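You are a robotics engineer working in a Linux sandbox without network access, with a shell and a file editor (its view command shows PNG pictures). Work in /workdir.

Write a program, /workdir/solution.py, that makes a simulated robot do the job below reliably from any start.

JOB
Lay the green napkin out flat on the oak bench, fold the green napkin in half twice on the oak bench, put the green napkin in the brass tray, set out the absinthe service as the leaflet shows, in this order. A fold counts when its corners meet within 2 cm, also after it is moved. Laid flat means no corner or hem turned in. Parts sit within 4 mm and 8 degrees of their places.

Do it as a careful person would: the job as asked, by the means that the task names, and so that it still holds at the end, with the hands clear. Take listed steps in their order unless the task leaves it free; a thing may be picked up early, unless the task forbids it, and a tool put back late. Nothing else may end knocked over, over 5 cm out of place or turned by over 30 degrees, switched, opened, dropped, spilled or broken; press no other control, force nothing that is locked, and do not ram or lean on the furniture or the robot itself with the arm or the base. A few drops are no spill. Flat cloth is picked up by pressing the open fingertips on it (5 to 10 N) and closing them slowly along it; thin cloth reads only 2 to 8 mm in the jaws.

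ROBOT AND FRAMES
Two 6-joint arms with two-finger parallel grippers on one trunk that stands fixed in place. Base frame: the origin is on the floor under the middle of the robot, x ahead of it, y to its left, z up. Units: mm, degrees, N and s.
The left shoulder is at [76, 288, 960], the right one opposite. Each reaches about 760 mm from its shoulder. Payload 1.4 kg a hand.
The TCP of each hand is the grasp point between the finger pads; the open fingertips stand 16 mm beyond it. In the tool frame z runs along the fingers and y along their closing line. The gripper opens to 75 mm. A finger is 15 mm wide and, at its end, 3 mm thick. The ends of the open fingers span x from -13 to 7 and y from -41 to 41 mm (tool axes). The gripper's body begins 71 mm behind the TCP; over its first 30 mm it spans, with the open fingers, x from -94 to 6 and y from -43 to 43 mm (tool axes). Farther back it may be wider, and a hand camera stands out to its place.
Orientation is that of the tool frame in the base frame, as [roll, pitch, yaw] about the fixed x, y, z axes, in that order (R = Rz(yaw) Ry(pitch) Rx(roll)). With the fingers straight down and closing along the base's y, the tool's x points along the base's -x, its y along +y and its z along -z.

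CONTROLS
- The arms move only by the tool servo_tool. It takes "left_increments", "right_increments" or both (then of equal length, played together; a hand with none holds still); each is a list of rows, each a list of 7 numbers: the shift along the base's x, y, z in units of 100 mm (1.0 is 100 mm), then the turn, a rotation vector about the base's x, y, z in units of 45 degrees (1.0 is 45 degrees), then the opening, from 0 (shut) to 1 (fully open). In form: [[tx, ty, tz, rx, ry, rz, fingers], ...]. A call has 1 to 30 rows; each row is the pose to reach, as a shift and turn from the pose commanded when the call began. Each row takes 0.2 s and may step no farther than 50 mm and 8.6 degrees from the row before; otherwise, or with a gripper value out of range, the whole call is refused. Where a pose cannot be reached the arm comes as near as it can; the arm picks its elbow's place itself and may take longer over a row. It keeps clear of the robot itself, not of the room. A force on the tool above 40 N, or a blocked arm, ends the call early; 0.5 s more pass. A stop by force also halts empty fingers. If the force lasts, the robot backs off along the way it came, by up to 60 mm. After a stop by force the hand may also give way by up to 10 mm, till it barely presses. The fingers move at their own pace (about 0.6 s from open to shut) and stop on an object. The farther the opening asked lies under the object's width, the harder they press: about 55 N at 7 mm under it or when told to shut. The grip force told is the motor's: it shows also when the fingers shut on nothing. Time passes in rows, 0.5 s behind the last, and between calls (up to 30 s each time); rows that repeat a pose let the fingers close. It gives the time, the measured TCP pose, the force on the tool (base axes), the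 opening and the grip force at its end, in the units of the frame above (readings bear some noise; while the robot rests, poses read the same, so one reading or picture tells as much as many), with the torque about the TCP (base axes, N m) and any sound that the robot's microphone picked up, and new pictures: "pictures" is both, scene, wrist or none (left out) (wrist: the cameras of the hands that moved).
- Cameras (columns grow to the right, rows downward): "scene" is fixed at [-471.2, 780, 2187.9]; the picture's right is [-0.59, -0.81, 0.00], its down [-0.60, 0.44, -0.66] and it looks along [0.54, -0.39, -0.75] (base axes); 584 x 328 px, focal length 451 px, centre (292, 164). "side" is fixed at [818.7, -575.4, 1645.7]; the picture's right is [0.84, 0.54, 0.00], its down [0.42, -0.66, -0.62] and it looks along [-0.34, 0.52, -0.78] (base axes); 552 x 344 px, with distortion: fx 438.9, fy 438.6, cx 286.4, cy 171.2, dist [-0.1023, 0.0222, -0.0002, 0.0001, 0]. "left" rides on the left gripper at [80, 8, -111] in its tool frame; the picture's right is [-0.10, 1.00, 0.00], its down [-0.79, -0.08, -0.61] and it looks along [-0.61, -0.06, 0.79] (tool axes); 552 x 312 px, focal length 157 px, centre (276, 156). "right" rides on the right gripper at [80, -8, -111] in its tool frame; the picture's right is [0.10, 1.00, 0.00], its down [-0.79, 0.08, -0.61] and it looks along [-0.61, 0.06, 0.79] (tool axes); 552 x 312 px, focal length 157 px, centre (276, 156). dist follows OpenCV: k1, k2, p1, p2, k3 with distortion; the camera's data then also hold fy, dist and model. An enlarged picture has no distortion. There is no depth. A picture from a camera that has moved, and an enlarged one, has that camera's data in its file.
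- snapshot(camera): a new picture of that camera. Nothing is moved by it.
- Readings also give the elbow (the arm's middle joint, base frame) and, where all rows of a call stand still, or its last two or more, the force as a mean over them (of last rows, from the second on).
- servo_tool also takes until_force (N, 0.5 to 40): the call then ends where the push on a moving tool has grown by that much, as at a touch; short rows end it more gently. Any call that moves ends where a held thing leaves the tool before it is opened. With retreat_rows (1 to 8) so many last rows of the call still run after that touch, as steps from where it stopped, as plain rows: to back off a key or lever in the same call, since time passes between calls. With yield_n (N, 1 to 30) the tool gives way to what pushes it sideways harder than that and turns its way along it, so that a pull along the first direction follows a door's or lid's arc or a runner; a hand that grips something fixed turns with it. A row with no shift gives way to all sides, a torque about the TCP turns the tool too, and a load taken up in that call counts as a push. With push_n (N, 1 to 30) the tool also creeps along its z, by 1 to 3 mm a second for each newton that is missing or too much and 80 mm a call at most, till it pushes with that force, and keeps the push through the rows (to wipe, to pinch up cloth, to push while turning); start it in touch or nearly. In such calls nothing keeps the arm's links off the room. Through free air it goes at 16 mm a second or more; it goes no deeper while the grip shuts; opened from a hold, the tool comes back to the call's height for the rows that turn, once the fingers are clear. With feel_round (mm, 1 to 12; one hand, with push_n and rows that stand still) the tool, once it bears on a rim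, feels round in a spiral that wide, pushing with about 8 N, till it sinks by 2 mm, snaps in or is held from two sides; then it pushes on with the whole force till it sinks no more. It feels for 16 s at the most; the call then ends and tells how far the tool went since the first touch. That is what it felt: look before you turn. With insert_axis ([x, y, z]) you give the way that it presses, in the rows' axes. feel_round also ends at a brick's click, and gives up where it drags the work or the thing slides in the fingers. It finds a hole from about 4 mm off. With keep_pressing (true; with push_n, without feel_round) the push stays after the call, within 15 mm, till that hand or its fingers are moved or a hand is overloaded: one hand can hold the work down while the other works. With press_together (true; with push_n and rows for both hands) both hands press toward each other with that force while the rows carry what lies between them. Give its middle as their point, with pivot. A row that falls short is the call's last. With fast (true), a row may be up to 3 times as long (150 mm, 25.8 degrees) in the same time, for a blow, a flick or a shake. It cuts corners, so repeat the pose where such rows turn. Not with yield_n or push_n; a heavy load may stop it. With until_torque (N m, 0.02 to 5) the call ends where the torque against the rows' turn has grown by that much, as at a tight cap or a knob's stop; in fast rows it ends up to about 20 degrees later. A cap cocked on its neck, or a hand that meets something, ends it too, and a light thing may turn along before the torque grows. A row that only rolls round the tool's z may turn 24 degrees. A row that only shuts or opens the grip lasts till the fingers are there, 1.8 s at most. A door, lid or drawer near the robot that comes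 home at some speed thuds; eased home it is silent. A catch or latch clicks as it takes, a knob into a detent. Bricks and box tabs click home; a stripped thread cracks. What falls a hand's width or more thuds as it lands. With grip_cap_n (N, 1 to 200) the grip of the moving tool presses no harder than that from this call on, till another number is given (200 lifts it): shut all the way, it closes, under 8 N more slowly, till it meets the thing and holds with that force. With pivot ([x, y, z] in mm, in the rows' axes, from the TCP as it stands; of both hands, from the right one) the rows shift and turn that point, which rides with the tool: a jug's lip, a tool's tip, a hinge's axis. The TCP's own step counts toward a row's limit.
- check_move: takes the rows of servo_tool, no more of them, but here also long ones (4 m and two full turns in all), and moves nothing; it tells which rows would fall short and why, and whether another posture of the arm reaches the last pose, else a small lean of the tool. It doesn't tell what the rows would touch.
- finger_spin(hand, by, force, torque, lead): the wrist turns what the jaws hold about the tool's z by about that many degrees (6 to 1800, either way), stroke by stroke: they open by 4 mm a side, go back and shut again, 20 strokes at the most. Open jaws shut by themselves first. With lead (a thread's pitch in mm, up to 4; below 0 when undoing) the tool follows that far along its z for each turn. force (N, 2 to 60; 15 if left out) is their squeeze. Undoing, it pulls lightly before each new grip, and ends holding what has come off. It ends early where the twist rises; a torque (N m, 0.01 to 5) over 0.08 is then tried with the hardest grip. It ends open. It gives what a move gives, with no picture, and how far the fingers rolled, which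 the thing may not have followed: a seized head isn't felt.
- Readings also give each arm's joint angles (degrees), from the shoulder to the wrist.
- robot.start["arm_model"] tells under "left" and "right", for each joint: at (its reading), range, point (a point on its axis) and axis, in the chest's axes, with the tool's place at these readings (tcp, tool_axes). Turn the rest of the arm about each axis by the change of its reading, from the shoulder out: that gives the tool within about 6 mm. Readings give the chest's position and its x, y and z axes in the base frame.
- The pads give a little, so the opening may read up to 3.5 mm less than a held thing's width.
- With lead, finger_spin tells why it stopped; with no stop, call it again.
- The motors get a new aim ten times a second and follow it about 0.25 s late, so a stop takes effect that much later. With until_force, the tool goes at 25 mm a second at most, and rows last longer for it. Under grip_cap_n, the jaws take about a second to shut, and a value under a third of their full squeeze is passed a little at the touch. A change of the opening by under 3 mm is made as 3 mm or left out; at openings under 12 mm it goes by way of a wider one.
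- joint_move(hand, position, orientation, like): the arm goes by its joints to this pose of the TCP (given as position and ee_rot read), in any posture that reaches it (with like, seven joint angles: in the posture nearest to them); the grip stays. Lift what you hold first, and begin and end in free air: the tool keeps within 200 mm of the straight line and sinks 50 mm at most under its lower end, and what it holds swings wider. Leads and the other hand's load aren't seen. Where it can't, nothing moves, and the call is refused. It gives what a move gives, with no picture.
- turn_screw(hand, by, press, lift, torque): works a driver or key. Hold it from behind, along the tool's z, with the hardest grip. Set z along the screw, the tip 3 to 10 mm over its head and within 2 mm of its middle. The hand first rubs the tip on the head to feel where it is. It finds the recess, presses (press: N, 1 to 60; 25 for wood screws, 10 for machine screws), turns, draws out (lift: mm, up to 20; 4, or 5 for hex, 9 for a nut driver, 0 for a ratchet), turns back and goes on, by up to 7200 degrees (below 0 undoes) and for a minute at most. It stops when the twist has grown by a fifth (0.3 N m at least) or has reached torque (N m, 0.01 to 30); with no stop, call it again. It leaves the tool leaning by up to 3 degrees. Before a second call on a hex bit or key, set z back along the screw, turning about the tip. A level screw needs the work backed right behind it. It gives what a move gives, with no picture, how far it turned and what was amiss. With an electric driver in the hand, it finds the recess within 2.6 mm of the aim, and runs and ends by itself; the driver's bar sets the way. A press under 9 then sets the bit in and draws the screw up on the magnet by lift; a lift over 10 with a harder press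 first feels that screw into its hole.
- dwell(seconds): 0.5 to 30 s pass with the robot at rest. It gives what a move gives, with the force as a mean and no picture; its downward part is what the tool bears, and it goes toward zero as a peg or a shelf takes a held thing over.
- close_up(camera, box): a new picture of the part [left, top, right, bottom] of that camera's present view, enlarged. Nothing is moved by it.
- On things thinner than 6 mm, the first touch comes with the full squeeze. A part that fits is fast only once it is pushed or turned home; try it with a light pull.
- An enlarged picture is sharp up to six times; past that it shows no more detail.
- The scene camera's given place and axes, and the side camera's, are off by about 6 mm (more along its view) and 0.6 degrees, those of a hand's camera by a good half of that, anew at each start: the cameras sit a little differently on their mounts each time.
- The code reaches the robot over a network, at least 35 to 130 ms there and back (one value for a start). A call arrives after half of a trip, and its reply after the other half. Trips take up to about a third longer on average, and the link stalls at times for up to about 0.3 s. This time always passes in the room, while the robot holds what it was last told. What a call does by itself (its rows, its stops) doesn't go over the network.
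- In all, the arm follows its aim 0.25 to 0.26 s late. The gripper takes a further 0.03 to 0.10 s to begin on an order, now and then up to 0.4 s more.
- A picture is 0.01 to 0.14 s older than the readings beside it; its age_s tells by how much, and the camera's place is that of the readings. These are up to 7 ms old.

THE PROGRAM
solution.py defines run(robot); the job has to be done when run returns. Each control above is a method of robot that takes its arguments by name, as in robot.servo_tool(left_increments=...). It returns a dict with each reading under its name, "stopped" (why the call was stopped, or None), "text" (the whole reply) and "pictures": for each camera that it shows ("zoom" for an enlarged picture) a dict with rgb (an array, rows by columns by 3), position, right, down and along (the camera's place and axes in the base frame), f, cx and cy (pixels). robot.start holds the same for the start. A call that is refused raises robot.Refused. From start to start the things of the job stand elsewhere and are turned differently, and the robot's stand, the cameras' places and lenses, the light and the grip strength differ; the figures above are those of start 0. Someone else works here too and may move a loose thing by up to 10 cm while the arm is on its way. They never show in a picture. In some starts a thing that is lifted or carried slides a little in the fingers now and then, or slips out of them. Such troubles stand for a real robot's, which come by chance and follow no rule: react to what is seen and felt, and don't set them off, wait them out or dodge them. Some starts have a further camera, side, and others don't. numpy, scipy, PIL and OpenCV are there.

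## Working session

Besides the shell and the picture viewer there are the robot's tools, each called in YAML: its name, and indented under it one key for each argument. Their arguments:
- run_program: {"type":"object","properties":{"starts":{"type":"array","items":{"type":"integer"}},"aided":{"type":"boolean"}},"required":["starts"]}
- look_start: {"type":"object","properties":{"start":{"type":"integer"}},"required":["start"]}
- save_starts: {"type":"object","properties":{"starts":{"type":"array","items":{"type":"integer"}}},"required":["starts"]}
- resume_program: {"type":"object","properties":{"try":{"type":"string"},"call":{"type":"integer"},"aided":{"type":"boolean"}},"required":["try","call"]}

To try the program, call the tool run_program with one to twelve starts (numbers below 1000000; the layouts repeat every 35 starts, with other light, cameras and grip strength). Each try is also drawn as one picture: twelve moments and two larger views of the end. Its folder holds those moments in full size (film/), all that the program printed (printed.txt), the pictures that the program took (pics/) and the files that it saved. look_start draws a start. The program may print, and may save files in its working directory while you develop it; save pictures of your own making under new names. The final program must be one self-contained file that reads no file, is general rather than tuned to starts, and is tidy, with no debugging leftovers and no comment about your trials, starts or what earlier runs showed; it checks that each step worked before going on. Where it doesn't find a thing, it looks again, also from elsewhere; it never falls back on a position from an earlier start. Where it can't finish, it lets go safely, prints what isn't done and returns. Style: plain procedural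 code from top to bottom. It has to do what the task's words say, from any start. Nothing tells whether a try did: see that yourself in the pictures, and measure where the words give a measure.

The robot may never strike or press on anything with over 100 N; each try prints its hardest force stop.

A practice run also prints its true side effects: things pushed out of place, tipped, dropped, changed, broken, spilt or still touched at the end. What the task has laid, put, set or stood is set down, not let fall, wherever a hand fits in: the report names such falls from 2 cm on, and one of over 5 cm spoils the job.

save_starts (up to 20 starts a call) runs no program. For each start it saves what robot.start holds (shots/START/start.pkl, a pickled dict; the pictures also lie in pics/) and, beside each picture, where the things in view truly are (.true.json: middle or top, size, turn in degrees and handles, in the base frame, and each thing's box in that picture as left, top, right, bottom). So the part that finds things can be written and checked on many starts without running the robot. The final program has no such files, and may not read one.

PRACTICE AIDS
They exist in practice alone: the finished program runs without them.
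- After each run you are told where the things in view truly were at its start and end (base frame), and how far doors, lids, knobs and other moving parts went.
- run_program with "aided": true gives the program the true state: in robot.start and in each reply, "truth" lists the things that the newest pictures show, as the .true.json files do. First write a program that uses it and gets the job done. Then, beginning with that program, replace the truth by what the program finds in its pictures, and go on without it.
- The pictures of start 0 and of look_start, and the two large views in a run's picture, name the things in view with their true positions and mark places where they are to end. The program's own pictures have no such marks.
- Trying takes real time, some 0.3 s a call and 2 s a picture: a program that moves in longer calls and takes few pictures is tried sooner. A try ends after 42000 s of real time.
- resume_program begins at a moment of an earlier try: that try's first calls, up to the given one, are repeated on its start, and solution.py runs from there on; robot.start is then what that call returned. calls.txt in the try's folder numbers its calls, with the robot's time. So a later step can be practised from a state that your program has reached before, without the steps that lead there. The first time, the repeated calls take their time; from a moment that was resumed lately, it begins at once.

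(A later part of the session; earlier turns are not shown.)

```bash
cd /workdir/dev; cat src/00_head.py src/10_arm.py src/15_plan.py
```

```text
"""Spreads and folds the napkin, puts it in the tray and sets out the absinthe service.

Lengths are in mm, angles in degrees, places in the base frame.
"""
import cv2
import numpy as np
from scipy import ndimage
from scipy.optimize import least_squares
from scipy.spatial.distance import cdist
from scipy.spatial.transform import Rotation
from scipy.stats import theilslopes

X, Y, Z = STILL = np.eye(3)
BENCH = 735.0
ARM = {}
JOB = {}


class Unfinished(Exception):
    """A step that could not be brought to its end."""


# ---------------------------------------------------------------- geometry

def unit(v):
    v = np.asarray(v, float)
    return v / np.maximum(np.linalg.norm(v, axis=-1, keepdims=True), 1e-12)


def length(v):
    return np.linalg.norm(v, axis=-1)


def turn(vector):
    """The rotation matrix of a rotation vector in degrees."""
    return Rotation.from_rotvec(np.radians(vector)).as_matrix()


def turn_of(matrix):
    return np.degrees(Rotation.from_matrix(matrix).as_rotvec())


def heading(v):
    return np.degrees(np.arctan2(v[1], v[0]))


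def along(angle):
    angle = np.radians(angle)
    return np.stack([np.cos(angle), np.sin(angle), np.zeros_like(angle)], -1)


def wrap(angle, period=360):
    return (angle + period / 2) % period - period / 2


def at_height(point, z):
    return np.array([point[0], point[1], z], float)


def pointing(yaw=0.0, lean=0.0, lean_to=None):
    """Tool axes: fingers down and closing across `yaw`, their tips leant out towards `lean_to`."""
    axis = along((yaw if lean_to is None else lean_to) - 90)
    return turn(axis * lean) @ turn(Z * yaw) @ np.diag([-1.0, 1.0, -1.0])


# ---------------------------------------------------------------- arm model

SIDE = {"left": 1.0, "right": -1.0}
SHOULDER = {hand: np.array([60.0, 300.0 * side, 960.0]) for hand, side in SIDE.items()}
UPPER_ARM, FOREARM, FOREARM_BEND, WRIST = 264.0, 252.2, 13.76, 74.0
HAND = np.array([44.0, 0.0, 166.3])
RANGE = np.array([[-148, 173], [-88, 118], [22, 175], [-88, 88], [2, 178], [-118, 118]], float)
SAG = np.array([0, 0.02, 0.04, 0.17, 0.3, 0])
BACKLASH = np.array([0.14, 0.1, 0.0, 0.12, 0.04, 0.08])
DRAG = np.array([1.0, 0.3, 0.3, 0.06, 0.08, 0.1])
STIFFNESS = np.radians([80, 80, 80, 10, 10, 10])
FULL_OPENING = 75.0
TRUNK = np.array([160, 860])  # its front and its top


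def other_hand(hand):
    return "left" if hand == "right" else "right"


def link_angles(q):
    return np.radians([q[..., 1], q[..., 1] + q[..., 2] - FOREARM_BEND, q[..., 1] + q[..., 2] + q[..., 3]])


def forward(hand, q):
    """Place and axes of the tool for one set of joint angles, or for many."""
    side, q = SIDE[hand], np.asarray(q, float)
    yaw = np.radians(-side * q[..., 0])
    upper, fore, wrist = link_angles(q)
    out = 20 + UPPER_ARM * np.sin(upper) + FOREARM * np.sin(fore) + WRIST * np.sin(wrist)
    up = UPPER_ARM * np.cos(upper) + FOREARM * np.cos(fore) + WRIST * np.cos(wrist)
    axes = Rotation.from_euler("ZYX", np.stack([yaw, wrist, np.radians(side * (90 - q[..., 4]))], -1)).as_matrix()
    axes = axes @ turn(-side * q[..., 5:] * Z)
    return SHOULDER[hand] + np.stack([out * np.cos(yaw), out * np.sin(yaw), up], -1) + axes @ HAND, axes


def joints(hand, place, axes):
    """The joint angles for a tool pose; out of reach, the elbow comes out overstretched."""
    side = SIDE[hand]
    wrist = place - axes @ HAND - SHOULDER[hand]
    yaw = heading(wrist)
    x, _, z = (turn(Z * -yaw) @ axes).T
    pitch = np.arctan2(z[0], z[2]) % (2 * np.pi)
    out, up = length(wrist[:2]) - 20 - WRIST * np.sin(pitch), wrist[2] - WRIST * np.cos(pitch)
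    stretch = (out ** 2 + up ** 2 - UPPER_ARM ** 2 - FOREARM ** 2) / (2 * UPPER_ARM * FOREARM)
    bend = np.arccos(np.clip(stretch, -1, 1))
    shoulder = np.degrees(np.arctan2(out, up) - np.arctan2(FOREARM * np.sin(bend), UPPER_ARM + FOREARM * np.cos(bend)))
    elbow = np.degrees(bend - max(0, stretch - 1)) + FOREARM_BEND
    normal = np.array([np.cos(pitch), 0, -np.sin(pitch)])
    return np.array([-side * yaw, shoulder, elbow, np.degrees(pitch) - shoulder - elbow,
                     90 + side * np.degrees(np.arcsin(np.clip(z[1], -1, 1))),
                     side * np.degrees(np.arctan2(x @ np.cross(normal, z), x @ normal))])


def leeway(hand, place, axes):
    """How many degrees the tightest joint has left at this pose; below 0 it is out of reach."""
    q = joints(hand, place, axes) - ARM[hand]["offset"]
    return min((q - RANGE[:, 0]).min(), (RANGE[:, 1] - q).min())


def weight_on_joints(hand, q):
    """The torques (N m) that the arm's own weight puts on its joints."""
    upper, fore, wrist = np.sin(link_angles(q))
    tilt = np.radians(q[4] - 90)
    on_wrist = wrist * (1.05 + 0.62 * np.cos(tilt)) + 0.07 * np.cos(link_angles(q)[2]) * np.cos(np.radians(q[5]))
    on_elbow = on_wrist + 5.44 * fore
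    return np.array([0, on_elbow + 8.93 * upper, on_elbow, on_wrist, -0.62 * np.sin(tilt) * -np.cos(link_angles(q)[2]), 0])


def push_on_joints(hand, q):
    """The torques (N m) that the motors need for the force that the tool is to exert."""
    return ARM[hand]["push"] @ slopes(hand, q)[:3] * np.degrees(0.001)


def slack(hand, q, way):
    """How far the links stand from their motors by sag and backlash, after moving that way."""
    weight = weight_on_joints(hand, q) - push_on_joints(hand, q)
    return SAG * weight + BACKLASH * np.tanh((weight - DRAG * way) / (0.6 * DRAG))


def friction(hand, q):
    """How far each motor's order has to lead it, to move it backward and to move it forward."""
    usual = np.array([0.42, 0.35 + 0.11 * abs(weight_on_joints(hand, q)[1]), 0.95, 0.8, 0.8, 0.75])
    return ARM[hand]["friction"] * [-usual, usual]


# ---------------------------------------------------------------- moving

def read_pose(hand, reply):
    return np.array(reply[hand + "_position"]), Rotation.from_euler("xyz", reply[hand + "_ee_rot"], degrees=True).as_matrix()


def slopes(hand, q):
    """The tool's shift and turn for a degree of each joint."""
    (place, axes), (places, all_axes) = forward(hand, q), forward(hand, q + 0.01 * np.eye(6))
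    return np.c_[places - place, turn_of(all_axes @ axes.T)].T / 0.01


def read_joints(hand, reply):
    """The motors' angles, from their own readings and the reading of the tool's pose together."""
    q = np.delete(reply[hand + "_joint angles"], 2)
    (place, axes), (read_place, read_axes) = forward(hand, q), read_pose(hand, reply)
    noise = np.array([0.12] * 3 + [0.04] * 3)
    table = slopes(hand, q) / noise[:, None]
    return q + np.linalg.solve(table.T @ table + np.eye(6) / 0.035 ** 2, table.T @ (np.r_[read_place - place, turn_of(read_axes @ axes.T)] / noise))


def take_readings(reply):
    JOB["reply"] = reply
    for hand, arm in ARM.items():
        q = read_joints(hand, reply)
        step = q - arm["motors"]
        arm["way"] = np.clip(arm["way"] + np.where(abs(step) > 0.06, step, 0) / 0.16, -1, 1)
        arm["motors"], arm["opening"] = q, reply[hand + "_opening"]
    return reply


def wake(robot):
    """Sets up what is known of the arms before they have moved."""
    JOB.clear()
    JOB["robot"] = robot
    for hand in SIDE:
        model, camera = robot.start["arm_model"][hand], robot.start["pictures"][hand]
        axes = turn(turn_of(np.array(model["tool_axes"]).T))
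        place = np.array(model["tcp"]) + robot.start["chest position"]
        q = read_joints(hand, robot.start)
        ARM[hand] = dict(motors=q, order=q, way=np.zeros(6), offset=np.zeros(6), aim=(place, axes), push=np.zeros(3), friction=np.ones((2, 6)), unsure=False,
                         grip=robot.start[hand + "_opening"], inner=-SIDE[hand], askew=0, lens=(camera["f"], np.array(camera["rgb"].shape[1::-1])),
                         mount_error=np.zeros(6), mount=(axes.T @ (camera["position"] - place), axes.T @ camera_axes(camera)))
    take_readings(robot.start)


def true_joints(hand):
    arm = ARM[hand]
    return arm["motors"] + arm["offset"] + slack(hand, arm["motors"], arm["way"])


def tool(hand):
    """Where the tool truly is."""
    return forward(hand, true_joints(hand))


def send(orders, grips, rest=3, **options):
    """Plays joint orders with their openings, for one hand or both, and rests so many rows. Returns the last reply."""
    robot, count = JOB["robot"], max(len(order) for order in orders.values()) + rest
    orders = {hand: np.array([ARM[hand]["order"], *order] + [order[-1]] * (count - len(order))) for hand, order in orders.items()}
    grips = {hand: np.array([ARM[hand]["grip"], *grip] + [grip[-1]] * (count - len(grip))) for hand, grip in grips.items()}
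    parts = np.ones(count)
    limit = 2.9 if options.get("fast") else 0.96
    for hand, order in orders.items():
        places, axes = forward(hand, order)
        parts = np.max([parts, length(np.diff(places, axis=0)) / 50 / limit,
                        length(turn_of(axes[1:] @ axes[:-1].transpose(0, 2, 1))) / 8.6 / limit], axis=0)
    times = np.concatenate([k + np.arange(1, n + 1) / n for k, n in enumerate(np.ceil(parts).astype(int))])
    for first in range(0, len(times), 30):
        rows = {}
        for hand, arm in ((hand, ARM[hand]) for hand in orders):
            table = np.c_[orders[hand], grips[hand]]
            table = np.stack([np.interp(times[first:first + 30], np.arange(count + 1), column) for column in table.T], 1)
            (place, axes), (places, all_axes) = forward(hand, arm["order"]), forward(hand, table[:, :6])
            rows[hand + "_increments"] = np.c_[(places - place) / 100, turn_of(all_axes @ axes.T) / 45,
                                               np.clip(table[:, 6] / FULL_OPENING, 0, 1)].tolist()
            arm["order"], arm["grip"] = table[-1, :6], table[-1, 6]
        reply = take_readings(robot.servo_tool(**rows, **options))
        if reply["stopped"] or "out of reach" in reply["text"]:
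            for hand, arm in ((hand, ARM[hand]) for hand in orders):
                lead = 0 if reply["stopped"] else np.clip(9 * arm["way"], *friction(hand, arm["motors"]))
                arm.update(order=arm["motors"] + lead, aim=tool(hand), push=np.zeros(3), unsure=True)
            reply["stopped"] = reply["stopped"] or "out of reach"
            break
    return reply


def renew_order(hand):
    """After a stop it is only roughly known what the arm was last told; this tells it its pose anew."""
    place, axes = forward(hand, ARM[hand]["order"])
    try:
        take_readings(JOB["robot"].joint_move(hand=hand, position=place.tolist(), like=JOB["reply"][hand + "_joint angles"],
                                              orientation=Rotation.from_matrix(axes).as_euler("xyz", degrees=True).tolist()))
        ARM[hand]["unsure"] = bool(JOB["reply"]["stopped"])
        log('   renewed', hand, lead_of(hand))  #dev
    except JOB["robot"].Refused as e:  #dev
        log('   renew refused', e)  #dev
    except JOB["robot"].Refused:
        pass


def lead_of(hand):
    """By how much each motor's order lies ahead of it against the friction."""
    arm = ARM[hand]
    return arm["order"] - arm["motors"] - push_on_joints(hand, arm["motors"]) / STIFFNESS


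def orders_for(hand, path, push=None):
    """The motor orders that take the links along a path of true joint angles, leading the friction.

    The force that the tool exerts changes evenly to `push` on the way.
    """
    arm = ARM[hand]
    last, lead, way = true_joints(hand), lead_of(hand), arm["way"]
    orders = []
    for q, arm["push"] in zip(path, np.linspace(arm["push"], arm["push"] if push is None else push, len(path) + 1)[1:]):
        moves = abs(q - last) > 0.07
        way = np.where(moves, np.sign(q - last), way)
        lead = np.clip(np.where(moves, 9 * way, lead), *friction(hand, q))
        last = np.where(moves, q, last)
        order = q - arm["offset"] - slack(hand, q, way) + lead + push_on_joints(hand, q) / STIFFNESS
        orders.append(np.clip(order, RANGE[:, 0] - [0, 0, 4, 0, 0, 0], RANGE[:, 1] - 1))
    return orders


def line(start, end, step, count=None):
    """Poses along a straight line, the start left out."""
    spin = turn_of(end[1] @ start[1].T)
    count = count or max(1, int(np.ceil(max(length(end[0] - start[0]) / step, length(spin) / min(7.0, step / 3)))))
    return [(start[0] + (end[0] - start[0]) * k, turn(spin * k) @ start[1]) for k in np.arange(1, count + 1) / count]


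def drive(paths, grip=None, push=None, free=True, **options):
    """Takes each hand through its true joint angles, one set a row, easing into the last.

    A move that ends in free air tells how much friction the joints have.
    """
    starts = {hand: true_joints(hand) for hand in paths}
    paths = {hand: np.array([starts[hand], *path]) for hand, path in paths.items()}
    paths = {hand: [*path[1:-1], *(path[-1] - np.outer([0.45, 0.15, 0], path[-1] - path[-2]))] for hand, path in paths.items()}
    reply = send({hand: orders_for(hand, path, push) for hand, path in paths.items()},
                 {hand: [ARM[hand]["grip"] if grip is None else grip] * len(path) for hand, path in paths.items()}, **options)
    for hand, path in paths.items():
        travel = path[-1] - [starts[hand], *path][-5:][0]
        if free and not reply["stopped"] and ARM[hand]["unsure"]:
            if tool(hand)[0][2] > BENCH + 50:
                renew_order(hand)
        elif free and not reply["stopped"]:
            share = np.where([travel < -0.7, travel > 0.7], np.clip(lead_of(hand) / friction(hand, path[-1]), 0.6, 1.5), 1)
            ARM[hand]["friction"] = np.clip(ARM[hand]["friction"] * share ** 0.4, 0.45, 1.9)
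    return reply


def follow(paths, grip=None, **options):
    """Takes each hand through its list of true tool poses, one a row."""
    for hand, path in paths.items():
        ARM[hand]["aim"] = path[-1]
    return drive({hand: [joints(hand, *pose) for pose in path] for hand, path in paths.items()}, grip, **options)


def move(hand, *stops, step=35, grip=None, **options):
    """Straight lines through stops, each a place or a (place, axes) pair."""
    path = [ARM[hand]["aim"]]
    for stop in stops:
        path += line(path[-1], stop if isinstance(stop, tuple) else (np.asarray(stop, float), path[-1][1]), step)
    return follow({hand: path[1:]}, grip, **options)


def settle(hand, margin=1.0, tries=4):
    """Brings the joints that stuck short of the aim up to it anew, from above. Returns the miss."""
    goal = joints(hand, *ARM[hand]["aim"])
    for _ in range(tries):
        q = true_joints(hand)
        effect = slopes(hand, q) * (goal - q) * np.array([1, 1, 1, 1.2, 1.2, 1.2])[:, None]
        if length(effect.sum(1)) < margin:
            break
        stuck = length(effect.T) > min(0.45 * margin, 0.9 * length(effect.T).max())
        end = np.where(stuck, goal, q)
        back = end - stuck * np.where([0, 1, 1, 1, 0, 0], [0, 1, 1, -1, 0, 0], np.sign(goal - q))
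        drive({hand: [back, back, back, (back + end) / 2, end]})
    return length(tool(hand)[0] - ARM[hand]["aim"][0])


def set_fingers(hands, opening, rows=1, **options):
    """Opens or shuts the fingers over so many rows while the arms keep their orders."""
    hands = [hands] if isinstance(hands, str) else hands
    return send({hand: [ARM[hand]["order"]] * rows for hand in hands},
                {hand: list(np.linspace(ARM[hand]["grip"], opening, rows + 1)[1:]) for hand in hands}, **options)


# Balls, each a middle in the tool's axes and a radius, that cover the hand but for its fingertips.
HAND_BALLS = np.array([[-44, 0, -235, 84], [-44, 0, -166, 62], [-44, 0, -112, 42], [30, 0, -135, 22], [85, 0, -118, 30]]
                      + [[x, y, z, radius] for y in (-30, 30) for x, z, radius in ((-78, -87, 22), (-44, -87, 24), (-10, -87, 22), (-55, -55, 18),
                                                                                  (-20, -50, 24), (-12, -20, 18))], float)


def balls(hand, place, axes):
    """Balls that cover the hand, the forearm and the upper arm near the elbow."""
    q = joints(hand, place, axes)
    upper, fore, _ = link_angles(q)
    out = along(-SIDE[hand] * q[0])
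    upper_arm = SHOULDER[hand] + 20 * out + np.outer([0.5, 0.75, 1], UPPER_ARM * (np.sin(upper) * out + np.cos(upper) * Z))
    forearm = upper_arm[-1] + np.outer([0.25, 0.5, 0.75, 1], FOREARM * (np.sin(fore) * out + np.cos(fore) * Z))
    return np.r_[np.c_[place + HAND_BALLS[:, :3] @ axes.T, HAND_BALLS[:, 3]], np.c_[np.r_[upper_arm, forearm], np.full(7, 60)]]


def clearance(poses, posts=None, berth=83):
    """The least room that the arms have, from each other, the trunk, the bench and these posts (x, y, radius, top)."""
    parts = [balls(hand, *pose) for hand, pose in poses.items()]
    every = np.concatenate(parts)
    posts = JOB.get("posts", []) if posts is None else posts
    room = min((length(np.maximum(every[:, [0, 2]] - TRUNK + (25, 37), 0)) - berth).min(), (every[:, 2] - every[:, 3]).min() - BENCH)
    if len(posts):
        posts = np.array(posts)
        gaps = np.maximum([cdist(every[:, :2], posts[:, :2]) - posts[:, 2], every[:, 2:3] - posts[:, 3]], 0)
        room = min(room, (np.hypot(*gaps) - every[:, 3:]).min())
    if len(parts) == 2:
        room = min(room, (cdist(parts[0][:, :3], parts[1][:, :3]) - parts[0][:, 3:] - parts[1][:, 3]).min())
    return room


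# ---------------------------------------------------------------- finding ways

def strain(hand, place, axes, alone=False, posts=None, berth=83):
    """What it costs to hold this pose: nothing in an easy posture with room all round."""
    poses = {hand: (place, axes)} if alone else {hand: (place, axes), other_hand(hand): ARM[other_hand(hand)]["aim"]}
    return 3 * max(0, 54 - joints(hand, place, axes)[2]) + 20 * max(0, 5 - leeway(hand, place, axes)) + 4 * max(0, 5 - clearance(poses, posts, berth))


def resting(hand):
    """A pose out of the other arm's way."""
    return np.array([330.0, 330 * SIDE[hand], 1010]), pointing(0, 14)


def reaching(hand, place, yaw):
    """Downward tool axes that close across `yaw` as far as the wrist turns, leant out just enough for an easy posture."""
    out = heading(place - SHOULDER[hand])
    for lean in range(0, 85, 2):
        axes = pointing(out + np.clip(wrap(yaw - out), -108, 108), lean, out)
        q = joints(hand, place, axes)
        if q[2] > 55 + max(0, 20 - lean) / 2 and q[3] < 80:
            break
    return axes


def easiest(wishes, start):
    """Poses at the wished places, turned away from the wished axes only as far as reach and room demand, and their cost."""
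    def poses(spins):
        return {hand: (place, turn(spin) @ axes) for (hand, (place, axes)), spin in zip(wishes.items(), spins.reshape(-1, 3))}

    def faults(spins):
        both = {**{hand: ARM[hand]["aim"] for hand in SIDE}, **poses(spins)}
        q = np.array([joints(hand, *both[hand]) - ARM[hand]["offset"] for hand in wishes])
        tight = np.maximum(0, np.maximum(RANGE[:, 0] + [6, 6, 34, 6, 6, 6] - q, q - RANGE[:, 1] + 6))
        return np.r_[(spins.reshape(-1, 3) / [14, 14, 7]).ravel(), tight.ravel(), max(0, 16 - clearance(both)) / 1.5]

    def solve(first):
        spins = np.concatenate([turn_of(first[hand] @ axes.T) for hand, (_, axes) in wishes.items()])
        return least_squares(faults, spins + 0.01, x_scale=10, ftol=0.002, max_nfev=25)

    fit = solve({hand: start[hand][1] for hand in wishes})
    if fit.cost > 300:
        fit = min(fit, solve({hand: reaching(hand, wishes[hand][0], yaw_of(hand, start[hand])) for hand in wishes}), key=lambda fit: fit.cost)
    return poses(fit.x), fit.cost


def yaw_of(hand, pose=None):
    q = joints(hand, *(pose or ARM[hand]["aim"]))
    return -SIDE[hand] * (q[0] - q[5])


def raised(hand, pose, height):
    place = at_height(pose[0], max(height, pose[0][2]))
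    return place, pose[1] if strain(hand, place, pose[1], alone=True) < 30 else reaching(hand, place, yaw_of(hand, pose))


def arc(hand, start, end, shares):
    """Poses on the joint-wise way between two poses, the tool kept as high as the lower of them."""
    first, last = joints(hand, *start), joints(hand, *end)
    places, axes = forward(hand, first + np.outer(shares, last - first))
    places[:, 2] = np.maximum(places[:, 2], min(start[0][2], end[0][2]))
    return list(zip(places, axes))


def swing(goals, grip=None, **options):
    """Takes the hands together, joint-wise, to their poses."""
    count = 1
    for hand, goal in goals.items():
        places, axes = map(np.array, zip(*arc(hand, ARM[hand]["aim"], goal, np.linspace(0, 1, 9))))
        count = max(count, 1 + int(8 * max(length(np.diff(places, axis=0)).max() / 42,
                                           length(turn_of(axes[1:] @ axes[:-1].transpose(0, 2, 1))).max() / 7.6)))
    return follow({hand: arc(hand, ARM[hand]["aim"], goal, np.arange(1, count + 1) / count) for hand, goal in goals.items()}, grip, **options)


def room_on_way(legs):
    """The least clearance on a row of swings."""
    poses, room = {hand: ARM[hand]["aim"] for hand in SIDE}, np.inf
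    for leg in legs:
        ways = [arc(hand, poses[hand], leg.get(hand, poses[hand]), np.linspace(0.08, 1, 12)) for hand in SIDE]
        room = min(room, *(clearance(dict(zip(SIDE, pair))) for pair in zip(*ways)))
        poses.update(leg)
    return room


def travel(goals, grip=None):
    """Takes the hands to their poses by the first of some ways that keeps clear of everything."""
    now = {hand: ARM[hand]["aim"] for hand in SIDE}
    enough = min(15, clearance(now) - 2, clearance({**now, **goals}) - 2)
    up, over = ({hand: raised(hand, poses[hand], 950) for hand in goals} for poses in (now, goals))
    ways = [[goals], [up, goals], [over, goals], [up, over, goals]]
    for hand in goals:
        ways += [[up, {hand: resting(hand)}, over, goals], [up, {hand: over[hand]}, over, goals]]
    ways.append([up, {hand: resting(hand) for hand in goals}, over, goals])
    best = None
    for legs in ways:
        room = room_on_way(legs)
        if best is None or room > best[0]:
            best = room, legs
        if room >= enough:
            break
    log('   travel', len(best[1]), round(best[0]), round(enough)) if len(best[1]) > 1 or best[0] < 0 else None  #dev
    if best[0] < min(enough, 0) - 8:
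        raise Unfinished("the arms have no clear way")
    for leg in best[1]:
        reply = swing(leg, grip)
    return reply


def glide(poses, step=35, **options):
    """Takes the hands together along straight lines to their poses."""
    count = max(len(line(ARM[hand]["aim"], pose, step)) for hand, pose in poses.items())
    return follow({hand: line(ARM[hand]["aim"], pose, step, count) for hand, pose in poses.items()}, **options)


def shift(ways, step=35, **options):
    return glide({hand: (ARM[hand]["aim"][0] + way, ARM[hand]["aim"][1]) for hand, way in ways.items()}, step, **options)


def raise_by(hands, height, step=35, **options):
    return shift({hand: height * Z for hand in hands}, step, **options)


def viewpoint(hand, target, bearing, slant, distance, alone=False, aheads=(0, 10)):
    """The easiest pose from which a hand's camera sees the target from that side, clear of its fingers, and its cost."""
    ray = -(np.sin(np.radians(slant)) * along(bearing) + np.cos(np.radians(slant)) * Z)
    base = turn(slant * along(bearing + 90)) @ pointing()
    best = None
    for roll in range(0, 360, 20):
        for ahead in aheads:
            axes = turn(roll * ray) @ base @ turn(ahead * Y)
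            pose = target - distance * ray - axes @ ARM[hand]["mount"][0], axes
            cost = strain(hand, *pose, alone) + length(joints(hand, *pose) - joints(hand, *ARM[hand]["aim"])) / 30
            if best is None or cost < best[1]:
                best = pose, cost
    return best


def stand_back(*hands, grip=FULL_OPENING):
    travel({hand: resting(hand) for hand in hands}, grip)


def inspect(hand, points, count=3, slant=25, distance=300, first=None):
    """Enlarged pictures of these points from sides that lie as far apart as the arm can reach."""
    target = (np.min(points, axis=0) + np.max(points, axis=0)) / 2
    home = heading(SHOULDER[hand] - target) if first is None else first
    options = {side: viewpoint(hand, target, home + side, slant, distance) for side in range(-100, 101, 25)}
    limit = max(30, sorted(cost for _, cost in options.values())[count - 1])
    sides = [side for side, (_, cost) in options.items() if cost <= limit]
    views = []
    for k in np.linspace(0, len(sides) - 1, count).round().astype(int) if count > 1 else [np.argmin(np.abs(sides))]:
        travel({hand: options[sides[k]][0]}, FULL_OPENING)
        views.append(look(hand, points))
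    return views


def square_round(middle, half):
    return np.array([at_height(middle, BENCH) + (x, y, 0) for x in (-half, half) for y in (-half, half)])
```

```bash
cd /workdir/dev; cat src/25_see_cloth.py src/30_cloth.py | head -c 29000
```

```text
# ---------------------------------------------------------------- seeing cloth

NAPKIN = 375.0
BLUNT = 10.0
UNSEEN = 40.0


def shows_cloth(view, points):
    return sample(tones(blur(view["rgb"], 0.7))[..., 1], project(view, points), -1) > JOB["bench"][view["hand"]][1] + 0.33


def signed_distance(mask):
    inside, outside = (cv2.distanceTransform(part.astype(np.uint8), cv2.DIST_L2, 5) for part in (mask, ~mask))
    return np.where(mask, inside - 0.5, 0.5 - outside)


def outline(views, low=(150, -260), high=(800, 700)):
    """The napkin's outline on the bench, a point to a millimetre, counter-clockwise, and how far the views disagree there.

    Where an edge lies flat they agree, but for one from which a fold hides it; where it is not seen twice it counts as UNSEEN.
    """
    grid = level_grid(low, high, 1.0, BENCH + 1)
    green = np.array([ndimage.binary_fill_holes(shows_cloth(view, grid)) for view in views])
    visible = np.array([seen(view, grid) for view in views])
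    mask = ndimage.binary_opening((green | ~visible).all(0) & visible.any(0), iterations=2)
    contours, _ = cv2.findContours(mask.astype(np.uint8), cv2.RETR_EXTERNAL, cv2.CHAIN_APPROX_NONE)
    if not contours or max(map(cv2.contourArea, contours)) < 1500:
        return None
    cells = max(contours, key=cv2.contourArea)[:, 0, ::-1]
    cells = cells[::-1] if cv2.contourArea(cells.astype(np.int32), True) < 0 else cells
    points = ndimage.gaussian_filter1d(grid[tuple(cells.T)], 1.5, axis=0, mode="wrap")
    beyond = np.array([signed_distance(g | ~v)[tuple(cells.T)] for g, v in zip(green, visible)])
    counts = np.array([signed_distance(v)[tuple(cells.T)] for v in visible]) > beyond + 2
    ranked = np.sort(np.where(counts, np.minimum(beyond, 30), 0), 0)
    gaps = np.select([counts.sum(0) > 2, counts.sum(0) > 1], [np.minimum(ranked[-1], 2 * ranked[-2] + 5), ranked[-1]], UNSEEN)
    outward = np.cross(unit(np.roll(points, -5, 0) - np.roll(points, 5, 0)), Z)
    points += outward * ndimage.gaussian_filter1d(np.minimum(ranked.sum(0) / np.maximum(counts.sum(0), 1), 2.5), 4, mode="wrap")[:, None]
    way = np.r_[0, np.cumsum(length(np.diff(points, axis=0)))]
    table = np.stack([np.interp(np.arange(way[-1]), way, column) for column in np.c_[points, gaps].T], 1)
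    return table[:, :3], table[:, 3]


def area(points):
    return cv2.contourArea(points[:, :2].astype(np.float32))


def fit_line(points):
    """The middle of these points, their direction from first to last, and how far they stray from that line."""
    middle = points.mean(0)
    way = np.linalg.svd(points - middle, full_matrices=False)[2][0]
    return middle, way * np.sign(way @ (points[-1] - points[0])), np.cross(way, points - middle)[:, 2].std()


def crossing(one, other):
    (a, u), (b, v) = one[:2], other[:2]
    return a + u * np.cross(b - a, v)[2] / np.cross(u, v)[2]


def farthest(points, way):
    """The tip of an outline towards this heading, with what its rounding has taken off."""
    return points[np.argmax(points @ along(way))] + 2 * along(way)


def flat_corners(shape):
    """The right-angled corners of an outline, the flattest first.

    Each has its tip, the heading of its bisector, a fault that is small for a true corner, whether its tip is whole,
    and by how much a pinch is to be turned from the bisector, away from a hem that soon runs into a fold.
    """
    points, gaps = shape
    count = len(points)
    before, after = unit(points - np.roll(points, 25, 0)), unit(np.roll(points, -25, 0) - points)
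    bend = np.degrees(np.arctan2(np.cross(before, after)[:, 2], (before * after).sum(1)))
    corners = []
    for k in np.nonzero((bend > 45) & (bend == ndimage.maximum_filter1d(bend, 51, mode="wrap")))[0]:
        sides = [(k + way * np.arange(min(300, count // 2))) % count for way in (1, -1)]
        lines = [fit_line(points[side[10:60]]) for side in sides]
        angle = np.degrees(np.arccos(lines[0][1] @ lines[1][1]))
        if not 50 < angle < 130:
            continue
        tip = crossing(*lines)
        runs = [np.argmax(np.r_[(abs(np.cross(line[1], points[side] - line[0])[:, 2]) > 4 + 0.08 * np.arange(len(side)))[20:] | (gaps[side] > 12)[20:], True]) + 20
                for side, line in zip(sides, lines)]
        raised = [np.median(gaps[side[:60]]) for side in sides]
        fault = abs(angle - 90) / 8 + max(raised) / 2.5 + (lines[0][2] + lines[1][2]) / 2 + length(points[k] - tip) / 8 + max(0, 80 - min(runs)) / 20
        inward, sharp = heading(lines[0][1] + lines[1][1]), abs(angle - 90) < 25 and length(points - tip).min() < 11
        corners.append(dict(tip=farthest(points[length(points - tip) < 30], inward + 180) if sharp else tip, inward=inward, fault=fault, sharp=sharp,
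                            askew=14 * np.sign(runs[0] - runs[1]) * (min(runs) < 100)))
    return sorted(corners, key=lambda corner: corner["fault"])


def corner_at(shape, point):
    """The flat corner at this point of an outline, or else the blunt end that stands for it."""
    near = shape[0][length(shape[0] - point) < 110]
    inward = heading(near.mean(0) - point)
    blunt = dict(tip=point + 8 * along(inward), inward=inward, fault=BLUNT, sharp=False, askew=0)
    return next((corner for corner in flat_corners(shape) if (corner["sharp"] or corner["fault"] < BLUNT) and length(corner["tip"] - point) < 30), blunt)


def bounding_corners(shape):
    """The corners of the least rectangle round an outline, counter-clockwise."""
    box = cv2.boxPoints(cv2.minAreaRect(shape[0][:, :2].astype(np.float32)))
    return np.array([at_height(point, BENCH + 1) for point in (box if cv2.contourArea(box, True) > 0 else box[::-1])])


def four_corners(shape):
    """The corners of an outline that is nearly a rectangle, counter-clockwise."""
    tips = [corner["tip"] for corner in flat_corners(shape)]
    return np.array([min([tip for tip in tips if length(tip - corner) < 35] or [corner], key=lambda tip: length(tip - corner))
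                     for corner in bounding_corners(shape)])


def edge_distance(view, point, way, asides, near, far):
    """How far from a point the cloth's straight edge lies that way, judged on lines so far to its left; NaN if it is not seen."""
    steps = np.arange(near, far, 0.5)
    points = at_height(point, BENCH + 1) + np.asarray(asides)[:, None, None] * np.cross(Z, way) + steps[:, None] * way
    green, visible = shows_cloth(view, points), seen(view, points)
    edges = ndimage.binary_erosion(visible, np.ones((1, 9)))[:, 1:] & green[:, :-1] & ~ndimage.binary_closing(green, np.ones((1, 7)))[:, 1:]
    found = edges.any(1)
    if found.sum() < 4:
        return np.nan
    return theilslopes(steps[edges.argmax(1)][found], np.asarray(asides)[found], method="joint")[1]


# ---------------------------------------------------------------- handling cloth

def stances(plans):
    """Tool axes for each hand, with level fingertips, and their cost.

    A plan is the place on the bench, the headings allowed for the closing line, the best one first,
    and a place that the hand is to get to later with the turn about the upright that it will have made there.
    """
    options = {hand: ([arm["aim"][1]], np.zeros(1), balls(hand, *arm["aim"])[None]) for hand, arm in ARM.items()}
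    for hand, (place, lines, later, spin) in plans.items():
        choices = [(touching(place, axes, 0), axes, abs(lean) / 2 + abs(wrap(line - lines[0], 180)))
                   for line in lines for quarter in (90, -90) for lean in range(-36, 37, 6)
                   for axes in [pointing(line + quarter, lean)]]
        costs = np.array([cost + strain(hand, *pose, alone=True) + max(0, abs(yaw_of(hand, pose) + spin - heading(later - SHOULDER[hand])) - 105)
                          for *pose, cost in choices])
        best = np.argsort(costs)[:40]
        options[hand] = [choices[k][1] for k in best], costs[best], np.array([balls(hand, *choices[k][:2]) for k in best])
    (one, one_cost, a), (other, other_cost, b) = options.values()
    a, b = a[:, None, :, None], b[None, :, None]
    room = (length(a[..., :3] - b[..., :3]) - a[..., 3] - b[..., 3]).min((2, 3))
    costs = one_cost[:, None] + other_cost + 3 * np.maximum(0, 15 - room)
    i, j = np.unravel_index(costs.argmin(), costs.shape)
    return dict(zip(options, (one[i], other[j]))), costs[i, j]


def touching(place, axes, opening):
    """The tool's place at which its fingertips, their middle over `place`, meet the bench."""
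    tips = np.array([[x, y, 16] for x in (-9, 5) for y in (-opening / 2, opening / 2)]) @ axes.T
    return at_height(place - tips[tips[:, 2] < tips[:, 2].min() + 4].mean(0) * [1, 1, 0], BENCH - tips[:, 2].min())


def set_down(poses, force, margin=6):
    """Lowers the fingertips from over these poses onto the bench, anew where they land aside, and presses them on it."""
    aims, astray = {hand: place for hand, (place, _) in poses.items()}, list(poses)
    for _ in range(3):
        glide({hand: (aims[hand] + 15 * Z, poses[hand][1]) for hand in astray}, free=False)
        raise_by(astray, -12, 5, free=False)
        misses = {hand: (tool(hand)[0] - poses[hand][0]) * [1, 1, 0] for hand in astray}
        astray = [hand for hand, miss in misses.items() if abs(miss @ poses[hand][1][:, 1]) > margin]
        if not astray:
            break
        for hand in astray:
            aims[hand] = aims[hand] - 0.7 * misses[hand]
    raise_by(poses, -3, push=-force * Z, free=False)


def work_fingers(ways, opening):
    """Slowly opens or shuts the pressed fingers, while each hand goes its way along the bench. The last 13 mm go in one step."""
    goals = {hand: (ARM[hand]["aim"][0] + way, ARM[hand]["aim"][1]) for hand, way in ways.items()}
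    for _ in range(3):
        count = 1 + int(max(abs(ARM[hand]["opening"] - opening) for hand in ways) / 5)
        paths = {hand: [joints(hand, *pose) for pose in line(ARM[hand]["aim"], goals[hand], 35, count)] for hand in ways}
        grips = {hand: np.linspace(ARM[hand]["grip"], opening, count + 1)[1:] for hand in ways}
        reply = send({hand: orders_for(hand, path) for hand, path in paths.items()},
                     {hand: np.where(grip < 13, 13 * (opening > 0), grip) for hand, grip in grips.items()})
        if not reply["stopped"]:
            break
    for hand in ways:
        ARM[hand]["aim"] = goals[hand]


def ruck(poses, force, margin=6):
    """Presses the open fingertips on the cloth at these poses and draws it up between them."""
    set_down(poses, force, margin)
    work_fingers({hand: 0 * Z for hand in poses}, 15)


def ease_off(hands, height):
    raise_by(hands, 2, push=0 * Z, free=False)
    raise_by(hands, height - 2, free=False)


def grip_ruck(hands):
    """Lifts the fingertips off the bench and grips the cloth between them, gently at first, then hard."""
    if JOB.get('pressed') and not JOB.get('folding'): set_fingers(list(hands), 0, grip_cap_n=6, rest=6)  #dev
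    ease_off(hands, 4)
    jaws(hands, 'eased')  #dev
    for cap in (6, 20, 200):
        set_fingers(list(hands), 0, grip_cap_n=cap)
    for hand in [hand for hand in hands if ARM[hand]["opening"] > 5 and JOB["reply"][hand + "_gripper_force"] < 35]:
        log('   snap', hand, ARM[hand]['opening'])  #dev
        set_fingers(hand, ARM[hand]["opening"] + 5)
        set_fingers(hand, 0)
    raise_by(hands, 8, free=False)


def pinch(grips, width=50, force=3):
    """Pinches up the cloth with one hand or both. A grip is the place between the open fingertips and the tool's axes."""
    poses = {hand: (touching(place, axes, width), axes) for hand, (place, axes) in grips.items()}
    travel({hand: raised(hand, pose, BENCH + 100) for hand, pose in poses.items()}, grip=width)
    for extra in (0, 3):
        ruck(poses, force + extra)
        jaws(poses, 'ruck')  #dev
        grip_ruck(poses)
        poses = {hand: pose for hand, pose in poses.items() if not holds(hand)}
        if not poses:
            break
        set_fingers(list(poses), width)
    raise_by(grips, 20, free=False)
    return not poses


def fingertips(hand):
    place, axes = tool(hand)
    return place + axes @ [-2, 0, 16]


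def span():
    return length(tool("left")[0] - tool("right")[0])


def holds(hand):
    return 0.5 < ARM[hand]["opening"] < 20 and JOB["reply"][hand + "_gripper_force"] > 6


def course(start, stops):
    """The hands' poses on the way through stops, each giving every hand a place and the axes wished for, and the highest cost on it."""
    wished, poses, worst = start, [start], 0
    for stop in stops:
        count = max(1 + int(max(length(stop[hand][0] - wished[hand][0]) / 80, length(turn_of(stop[hand][1] @ wished[hand][1].T)) / 30)) for hand in stop)
        for wishes in zip(*(line(wished[hand], stop[hand], 0, count) for hand in stop)):
            found, cost = easiest(dict(zip(stop, wishes)), poses[-1])
            poses, worst = poses + [found], max(worst, cost)
        wished = stop
    return poses, worst


def carry(stops, step=30):
    """Takes the hands together through stops, each giving every hand a place and the axes wished for."""
    poses, cost = course({hand: ARM[hand]["aim"] for hand in stops[0]}, stops)
    log('   carry cost', round(cost, 1)) if cost > 10 else None  #dev
    paths = {hand: [] for hand in stops[0]}
    for start, end in zip(poses, poses[1:]):
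        count = max(len(line(start[hand], end[hand], step)) for hand in paths)
        for hand in paths:
            paths[hand] += line(start[hand], end[hand], step, count)
    return follow(paths, free=False)


def note_hold(hand, axes, inward):
    """Keeps in mind which finger is on the side of the cloth's body, which lies towards this heading, and how far askew it stands."""
    ARM[hand]["inner"] = np.sign(axes[:, 1] @ along(inward))
    ARM[hand]["askew"] = wrap(heading(axes[:, 1]) - inward, 180)


def facing(hand, way):
    """Upright axes at which the body of the held cloth lies towards this heading, as far as the wrist turns."""
    return pointing(np.clip(yaw_of(hand) + wrap(way + ARM[hand]["askew"] - 90 * ARM[hand]["inner"] - yaw_of(hand)), -120, 120))


def pair(x, z, apart, way=90):
    """A stop for both hands side by side over the lane, the cloth's body turned so far from straight ahead towards the other hand."""
    return {hand: (np.array([x, JOB["lane"] + side * apart / 2, z]), facing(hand, -side * way)) for hand, side in SIDE.items()}


def stretch(x, z, apart, most=500):
    """Draws the hands apart till the cloth is taut between them. Returns its length there."""
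    for apart in np.arange(apart + 25, most + 25, 25):
        carry([pair(x, z, apart, 70)])
        if apart - span() > 10:
            break
    return span()


def inside(corner, least):
    """The first spot on a corner's bisector, at least so far from its tip, at which there is room for a finger."""
    spots, posts = corner["tip"] + np.outer(least + np.arange(0, 90, 5), along(corner["inward"])), np.array(JOB["posts"])
    free = (spots[:, 0] > max(JOB["front"] + 12, 222)) & ((cdist(spots[:, :2], posts[:, :2]) - posts[:, 2]).min(1) > 20)
    return spots[free.argmax()]


def corner_grips(corners, way, width=50):
    """Grips a little inside these corners, so that their tips are not creased, and their cost. `way` is as for `pair`, where the cloth will be laid."""
    lines = {hand: corner["inward"] + corner["askew"] for hand, corner in corners.items()}
    spots = {hand: inside(corner, width - 25) + width / 2 * along(lines[hand]) for hand, corner in corners.items()}
    axes, cost = stances({hand: (spots[hand], lines[hand] + np.array([0, -10, 10]), np.array([400, JOB["lane"] + 150 * SIDE[hand], 0]),
                                 wrap(-way * SIDE[hand] - corner["inward"])) for hand, corner in corners.items()})
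    return {hand: (spots[hand], axes[hand]) for hand in corners}, cost


def take_corners(corners, way=45, width=50):
    """Pinches the cloth at flat corners. Tells whether all are held."""
    grips, cost = corner_grips(corners, way, width)
    log('   take', round(cost), *[desc(h, at_height(p, 751), a) for h, (p, a) in grips.items()])  #dev
    for hand, corner in corners.items():
        note_hold(hand, grips[hand][1], corner["inward"])
    return cost < 150 and pinch(grips, width)


def let_go(places, width=70):
    """Sets the held cloth down at these places and strokes the pinched ridges out flat with the opening fingers."""
    inward = {hand: heading(ARM[hand]["inner"] * ARM[hand]["aim"][1][:, 1]) for hand in places}
    poses = {}
    for hand, place in places.items():
        options = [pointing(inward[hand] - 90 * ARM[hand]["inner"] + spin, lean) for spin in (0, -15, 15, -30, 30) for lean in range(-36, 37, 6)]
        end = at_height(place, BENCH + 16) - width / 2 * along(inward[hand])
        axes = min(options, key=lambda axes: strain(hand, end, axes) + length(turn_of(axes @ ARM[hand]["aim"][1].T)) / 2)
        poses[hand] = touching(place, axes, 0), axes
    glide({hand: (place + 22 * Z, axes) for hand, (place, axes) in poses.items()}, 20, free=False)
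    set_down(poses, 2.5)
    work_fingers({hand: -ARM[hand]["inner"] * axes[:, 1] * width / 2 for hand, (_, axes) in poses.items()}, width)
    ease_off(places, 90)


def survey(middle, half):
    """Pictures that show each quarter of this square, or each half of a small one, from two sides."""
    views = []
    for hand, side in SIDE.items():
        stand_back(other_hand(hand))
        for ahead in (-1, 1) if half > 170 else (0,):
            views += inspect(hand, square_round(middle + np.array([ahead, side, 0]) * half / 2 * abs(ahead), half * (1 - 0.35 * abs(ahead))), 2, 25, 350)
    return views


# ---------------------------------------------------------------- spreading the napkin

def find_napkin(middle, half):
    """The outline of the napkin in this square or beyond it. What has not been seen of it from two sides is looked at anew."""
    views = survey(middle, half)
    shape = outline(views)
    if shape is None:
        views = survey(np.array([430, JOB["lane"], BENCH]), 280)
        shape = outline(views)
    for _ in range(3):
        unseen = shape[0][shape[1] == UNSEEN] if shape else []
        if len(unseen) < 12:
            break
        spot = unseen[(cdist(unseen, unseen) < 100).sum(1).argmax()]
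        hand = "left" if spot[1] > JOB["lane"] - 60 else "right"
        log('   unseen', len(unseen), spot.round())  #dev
        stand_back(other_hand(hand))
        views += inspect(hand, square_round(spot, 130), 2, 25, 330)
        shape = outline(views)
    if shape is None:
        raise Unfinished("the napkin is not to be seen")
    return shape


def napkin_ends(shape):
    """The four corners of the nearly open napkin: near right, far right, far left, near left."""
    points = bounding_corners(shape)
    points = np.roll(points, -np.argmin(points @ [1, 1, 0]), 0)
    return [corner_at(shape, shape[0][np.argmin(length(shape[0] - point))]) for point in points]


def dents(shape, tips):
    """For each hem between these corners: the point of its outline that lies farthest in, the heading inward, and how far in that is."""
    found = []
    for start, end in zip(tips, np.roll(tips, -1, 0)):
        inward = np.cross(Z, unit(end - start))
        hem = shape[0][length(shape[0] - (start + end) / 2) < NAPKIN / 3]
        depths = np.r_[(hem - start) @ inward, 0]
        found.append(dict(tip=np.r_[hem, [(start + end) / 2]][depths.argmax()], inward=heading(inward), fault=depths.max(), sharp=False))
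    return found


def lies_flat(shape):
    """Tells whether this outline is that of the whole napkin, with no corner or hem turned in."""
    tips = four_corners(shape)
    short, sides = cdist(tips, shape[0]).min(1), length(tips - np.roll(tips, 1, 0))
    log('   flat?', round(area(shape[0]) / NAPKIN ** 2, 3), tips[:, :2].round().tolist(), short.round(), sides.round(), [round(c['fault']) for c in dents(shape, tips)])  #dev
    return (area(shape[0]) > 0.94 * NAPKIN ** 2 and short.max() < 11 and abs(sides - NAPKIN).max() < 14
            and max(dent["fault"] for dent in dents(shape, tips)) < 11)


def put_down():
    """Lays what the hands hold of the napkin down along the lane and lets go of it."""
    hands = [hand for hand in SIDE if holds(hand) and ARM[hand]["aim"][0][2] > 830]
    for hand in SIDE.keys() - hands:
        set_fingers(hand, 60)
        raise_by([hand], max(1, 880 - ARM[hand]["aim"][0][2]))
        stand_back(hand)
    if hands:
        stops = [pair(x, z, min(span(), 300) if len(hands) == 2 else 100) for x, z in ((330, 1000), (540, 790))]
        carry([{hand: stop[hand] for hand in hands} for stop in stops])
        set_fingers(hands, 60)
        raise_by(hands, 70)


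def lay_out(back):
    """Stretches the napkin between two neighbouring corners and lays it out, trailing to the far side (`back` 1) or the near one (-1).

    Its hem meets the bench at a shallow slope, so that it is swept out and not tucked under; so do the held corners, the other way.
    """
    carry([pair(400, 1000, 240, 70), pair(400, 1130, 240, 70)])
    apart = stretch(400, 1130, 230) - 6
    spy(f'taut {apart:.0f}', (400, JOB['lane'], 900), 330)  #dev
    if not all(map(holds, SIDE)):
        return put_down()
    start = np.clip(JOB["front"] + 455, 640, 655) if back > 0 else max(JOB["front"] + 20, 215)
    carry([pair(start - back * way, z, apart - narrow, 90 - back * spin) for way, z, narrow, spin in
           ((0, 1110, 0, 20), (15, 1075, 0, 20), (115, 1032, 0, 25), (310, 815, 0, 45), (262, 768, 50, 45), (320, 765, 0, 45))], 20)
    spy('swept', (420, JOB['lane'], 760), 290)  #dev
    let_go({hand: ARM[hand]["aim"][0] for hand in SIDE})


def trailing_corner(hand, middle, half, way, fits):
    """The corner of the napkin that this hand sees round there and whose tip fits, else its end that way; None if there is neither."""
    views, corner = [], None
    for count in (3, 2):
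        views += inspect(hand, square_round(middle, half), count)
        shape = outline(views)
        ends = [point for point in shape[0] if fits(point)] if shape else []
        if not ends:
            half += 70
            continue
        log('   corners', [(c['tip'][:2].round().tolist(), round(c['inward']), round(float(c['fault']), 1)) for c in flat_corners(shape)[:4]])  #dev
        corner = next((corner for corner in flat_corners(shape) if corner["fault"] < 7 and fits(corner["tip"])), corner_at(shape, farthest(np.array(ends), way)))
        if corner["fault"] < 6:
            break
        middle, half = corner["tip"] + 30 * along(corner["inward"]), 90
    return corner


def take_layer(hand, corner, way=45):
    """Pinches the napkin at a corner. Returns how many layers the hand got; of more than one it lets go again."""
    if not take_corners({hand: corner}, way):
        return 0
    if ARM[hand]["opening"] < 2.15:
        return 1
    say('doubled', hand, end=' ')  #dev
    let_go({hand: ARM[hand]["aim"][0]})
    return 2


def beside(corner, side):
    """A place near a corner, to be pinched like one, that lies off the napkin's diagonal and so far in that only the top layer comes up."""
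    return dict(corner, tip=corner["tip"] + 58 * along(corner["inward"] + 45 * side) + 30 * along(corner["inward"]), askew=0)


def take_trailing(hand, corner):
    """Pinches one layer of the napkin at a corner, which is looked at anew if the hand comes up empty. Returns the number of layers and the corner."""
    layers = take_layer(hand, corner) if corner else 0
    if corner and not layers:
        tip = corner["tip"]
        corner = trailing_corner(hand, tip, 110, corner["inward"] + 180, lambda point: length(point - tip) < 110)
        layers = take_layer(hand, corner) if corner else 0
    return layers, corner


def take_heap(shape, side):
    """Takes the crumpled napkin into the left hand by its end towards the heading `side`, by its upper folds alone if that can be."""
    middle = shape[0].mean(0)
    end = shape[0][np.argmax((shape[0] - middle) @ along(side))]
    inward = heading(middle - end)
    place = end + 30 * along(inward)
    axes = stances({"left": (place, inward + np.array([0, 20, -20]), place, 0)})[0]["left"]
    note_hold("left", axes, inward)
    travel({"left": (touching(place, axes, 50) + 110 * Z, axes)}, grip=50)
    for farther, height in ((0, 15), (12, 12), (4, 7)):
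        move("left", *(touching(place + farther * along(inward), axes, 50) + up * Z for up in (55, height)), step=20, grip=50, free=False)
        set_fingers("left", 0, rows=2)
        log('   bite', ARM['left']['opening'], holds('left'))  #dev
        raise_by(["left"], 40)
        if holds("left"):
            return True
    return pinch({"left": (place + 15 * along(inward), axes)}, 60, 4)


def trail_out(foot, path):
    """Takes the left hand over the napkin's foot and on to the left, by a path of ways and heights. Returns the corner that trails, or None."""
    axes = facing("left", -90)
    stand_back("right")
    carry([{"left": (at_height(foot + way * Y, z), turn(-25 * X * (z < 950)) @ axes)} for way, z in path], 25)
    spy('dragged', (400, JOB['lane'] + 50, 780), 290); mark('dragged')  #dev
    if not holds("left"):
        return None
    return trailing_corner("right", foot + 70 * Y, 140, -90, lambda tip: tip[1] < min(fingertips("left")[1] - 190, 150))


def take_first_corner(shape, side, first):
    """Draws the napkin out with the left hand, till it ends in a corner that the right hand can take. Tells whether it did.

    The left hand takes it beside the corner `first` or another flat one, or else by its end towards the heading `side`.
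    A tight heap is first drawn out low, so that its undermost corner stays flat.
    """
    heap = area(shape[0]) < 0.21 * NAPKIN ** 2
    corners = [first] if first else [corner for corner in flat_corners(shape)[:3] if corner["fault"] < 5 and not heap]
    places = [place for way in (1, -1) for corner in corners for place in [beside(corner, way)] if corner_grips({"left": place}, 90)[1] < 60]
    stand_back("right")
    if not (any(take_layer("left", place, 90) == 1 for place in places[:2]) or take_heap(shape, side)):
        return False
    low = shape[0][shape[0][:, 1].argmin()] - 30 * X, ((150, 1000), (340, 890))
    high = np.array([380, min(JOB["lane"] - 140, 0), 0]), ((190, 1000), (140, 1220), (0, 1220), (15, 1165), (145, 1100), (350, 880))
    heap = heap and not JOB.get('high')  #dev
    for trail in [low] * heap + [high, high]:
        corner = trail_out(*trail)
        if not holds("left"):
            return False
        if corner and (corner["fault"] < 7 or corner["sharp"]) and take_trailing("right", corner)[0] == 1:
            return True
    return take_trailing("right", corner)[0] == 1


def take_second_corner():
    """Stretches the napkin between the hands and lays it down, so that it ends in a corner next to the right hand's. Tells whether the left hand got that."""
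    carry([pair(380, 1080, 280)])
    apart = stretch(380, 1080, 280) - 15
    nap(f'taut {apart:.0f}')  #dev
    if not all(map(holds, SIDE)):
        return False
    near = max(JOB["front"] + 80, 255)
    carry([pair(near + way, z, apart) for way, z in ((0, 1080), (10, 1035), (140, 970), (295, 790))], 25)
    set_fingers("left", 60)
    raise_by(["left"], 90)
    spy('triangle', (420, JOB['lane'], 760), 290); mark('triangle')  #dev
    layers, corner = take_trailing("left", trailing_corner("left", (near + 70, JOB["lane"] - 50), 150, 180,
                                                           lambda tip: tip[0] < near + 200 and 170 < length(tip - fingertips("right")) < 350))
    if layers > 1:
        take_corners({"left": dict(corner, tip=corner["tip"] + 50 * along(corner["inward"]))})
    return all(map(holds, SIDE))


def flat_pairs(shape):
    """Neighbouring corners for the two hands, each pair with the side to which the cloth lies from them and with its fault."""
    corners, pairs = [corner for corner in flat_corners(shape) if corner["fault"] < 6.5], []
    if area(shape[0]) > 0.78 * NAPKIN ** 2:
        corners += [end for end in napkin_ends(shape) if end["sharp"] or length(bounding_corners(shape) - end["tip"]).min() < 50]
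    for left, right in ((left, right) for left in corners for right in corners):
        hem = left["tip"] - right["tip"]
        back = np.sign(along(left["inward"])[0])
        if (280 < length(hem) < NAPKIN + 15 and abs(heading(hem) - 90) < 40 and abs(wrap(left["inward"] - heading(hem) + 180 - 45 * back)) < 30
                and abs(wrap(right["inward"] - heading(hem) + 45 * back)) < 30):
            cost = corner_grips({"left": left, "right": right}, 90 - 45 * back)[1]
            pairs += [({"left": left, "right": right}, back, max(left["fault"], right["fault"]) + cost / 25)] if cost < 150 else []
    return pairs


def dragging(hand, spots):
    """The easiest tool axes for the shut fingertips on and over these spots of the bench, and their
```

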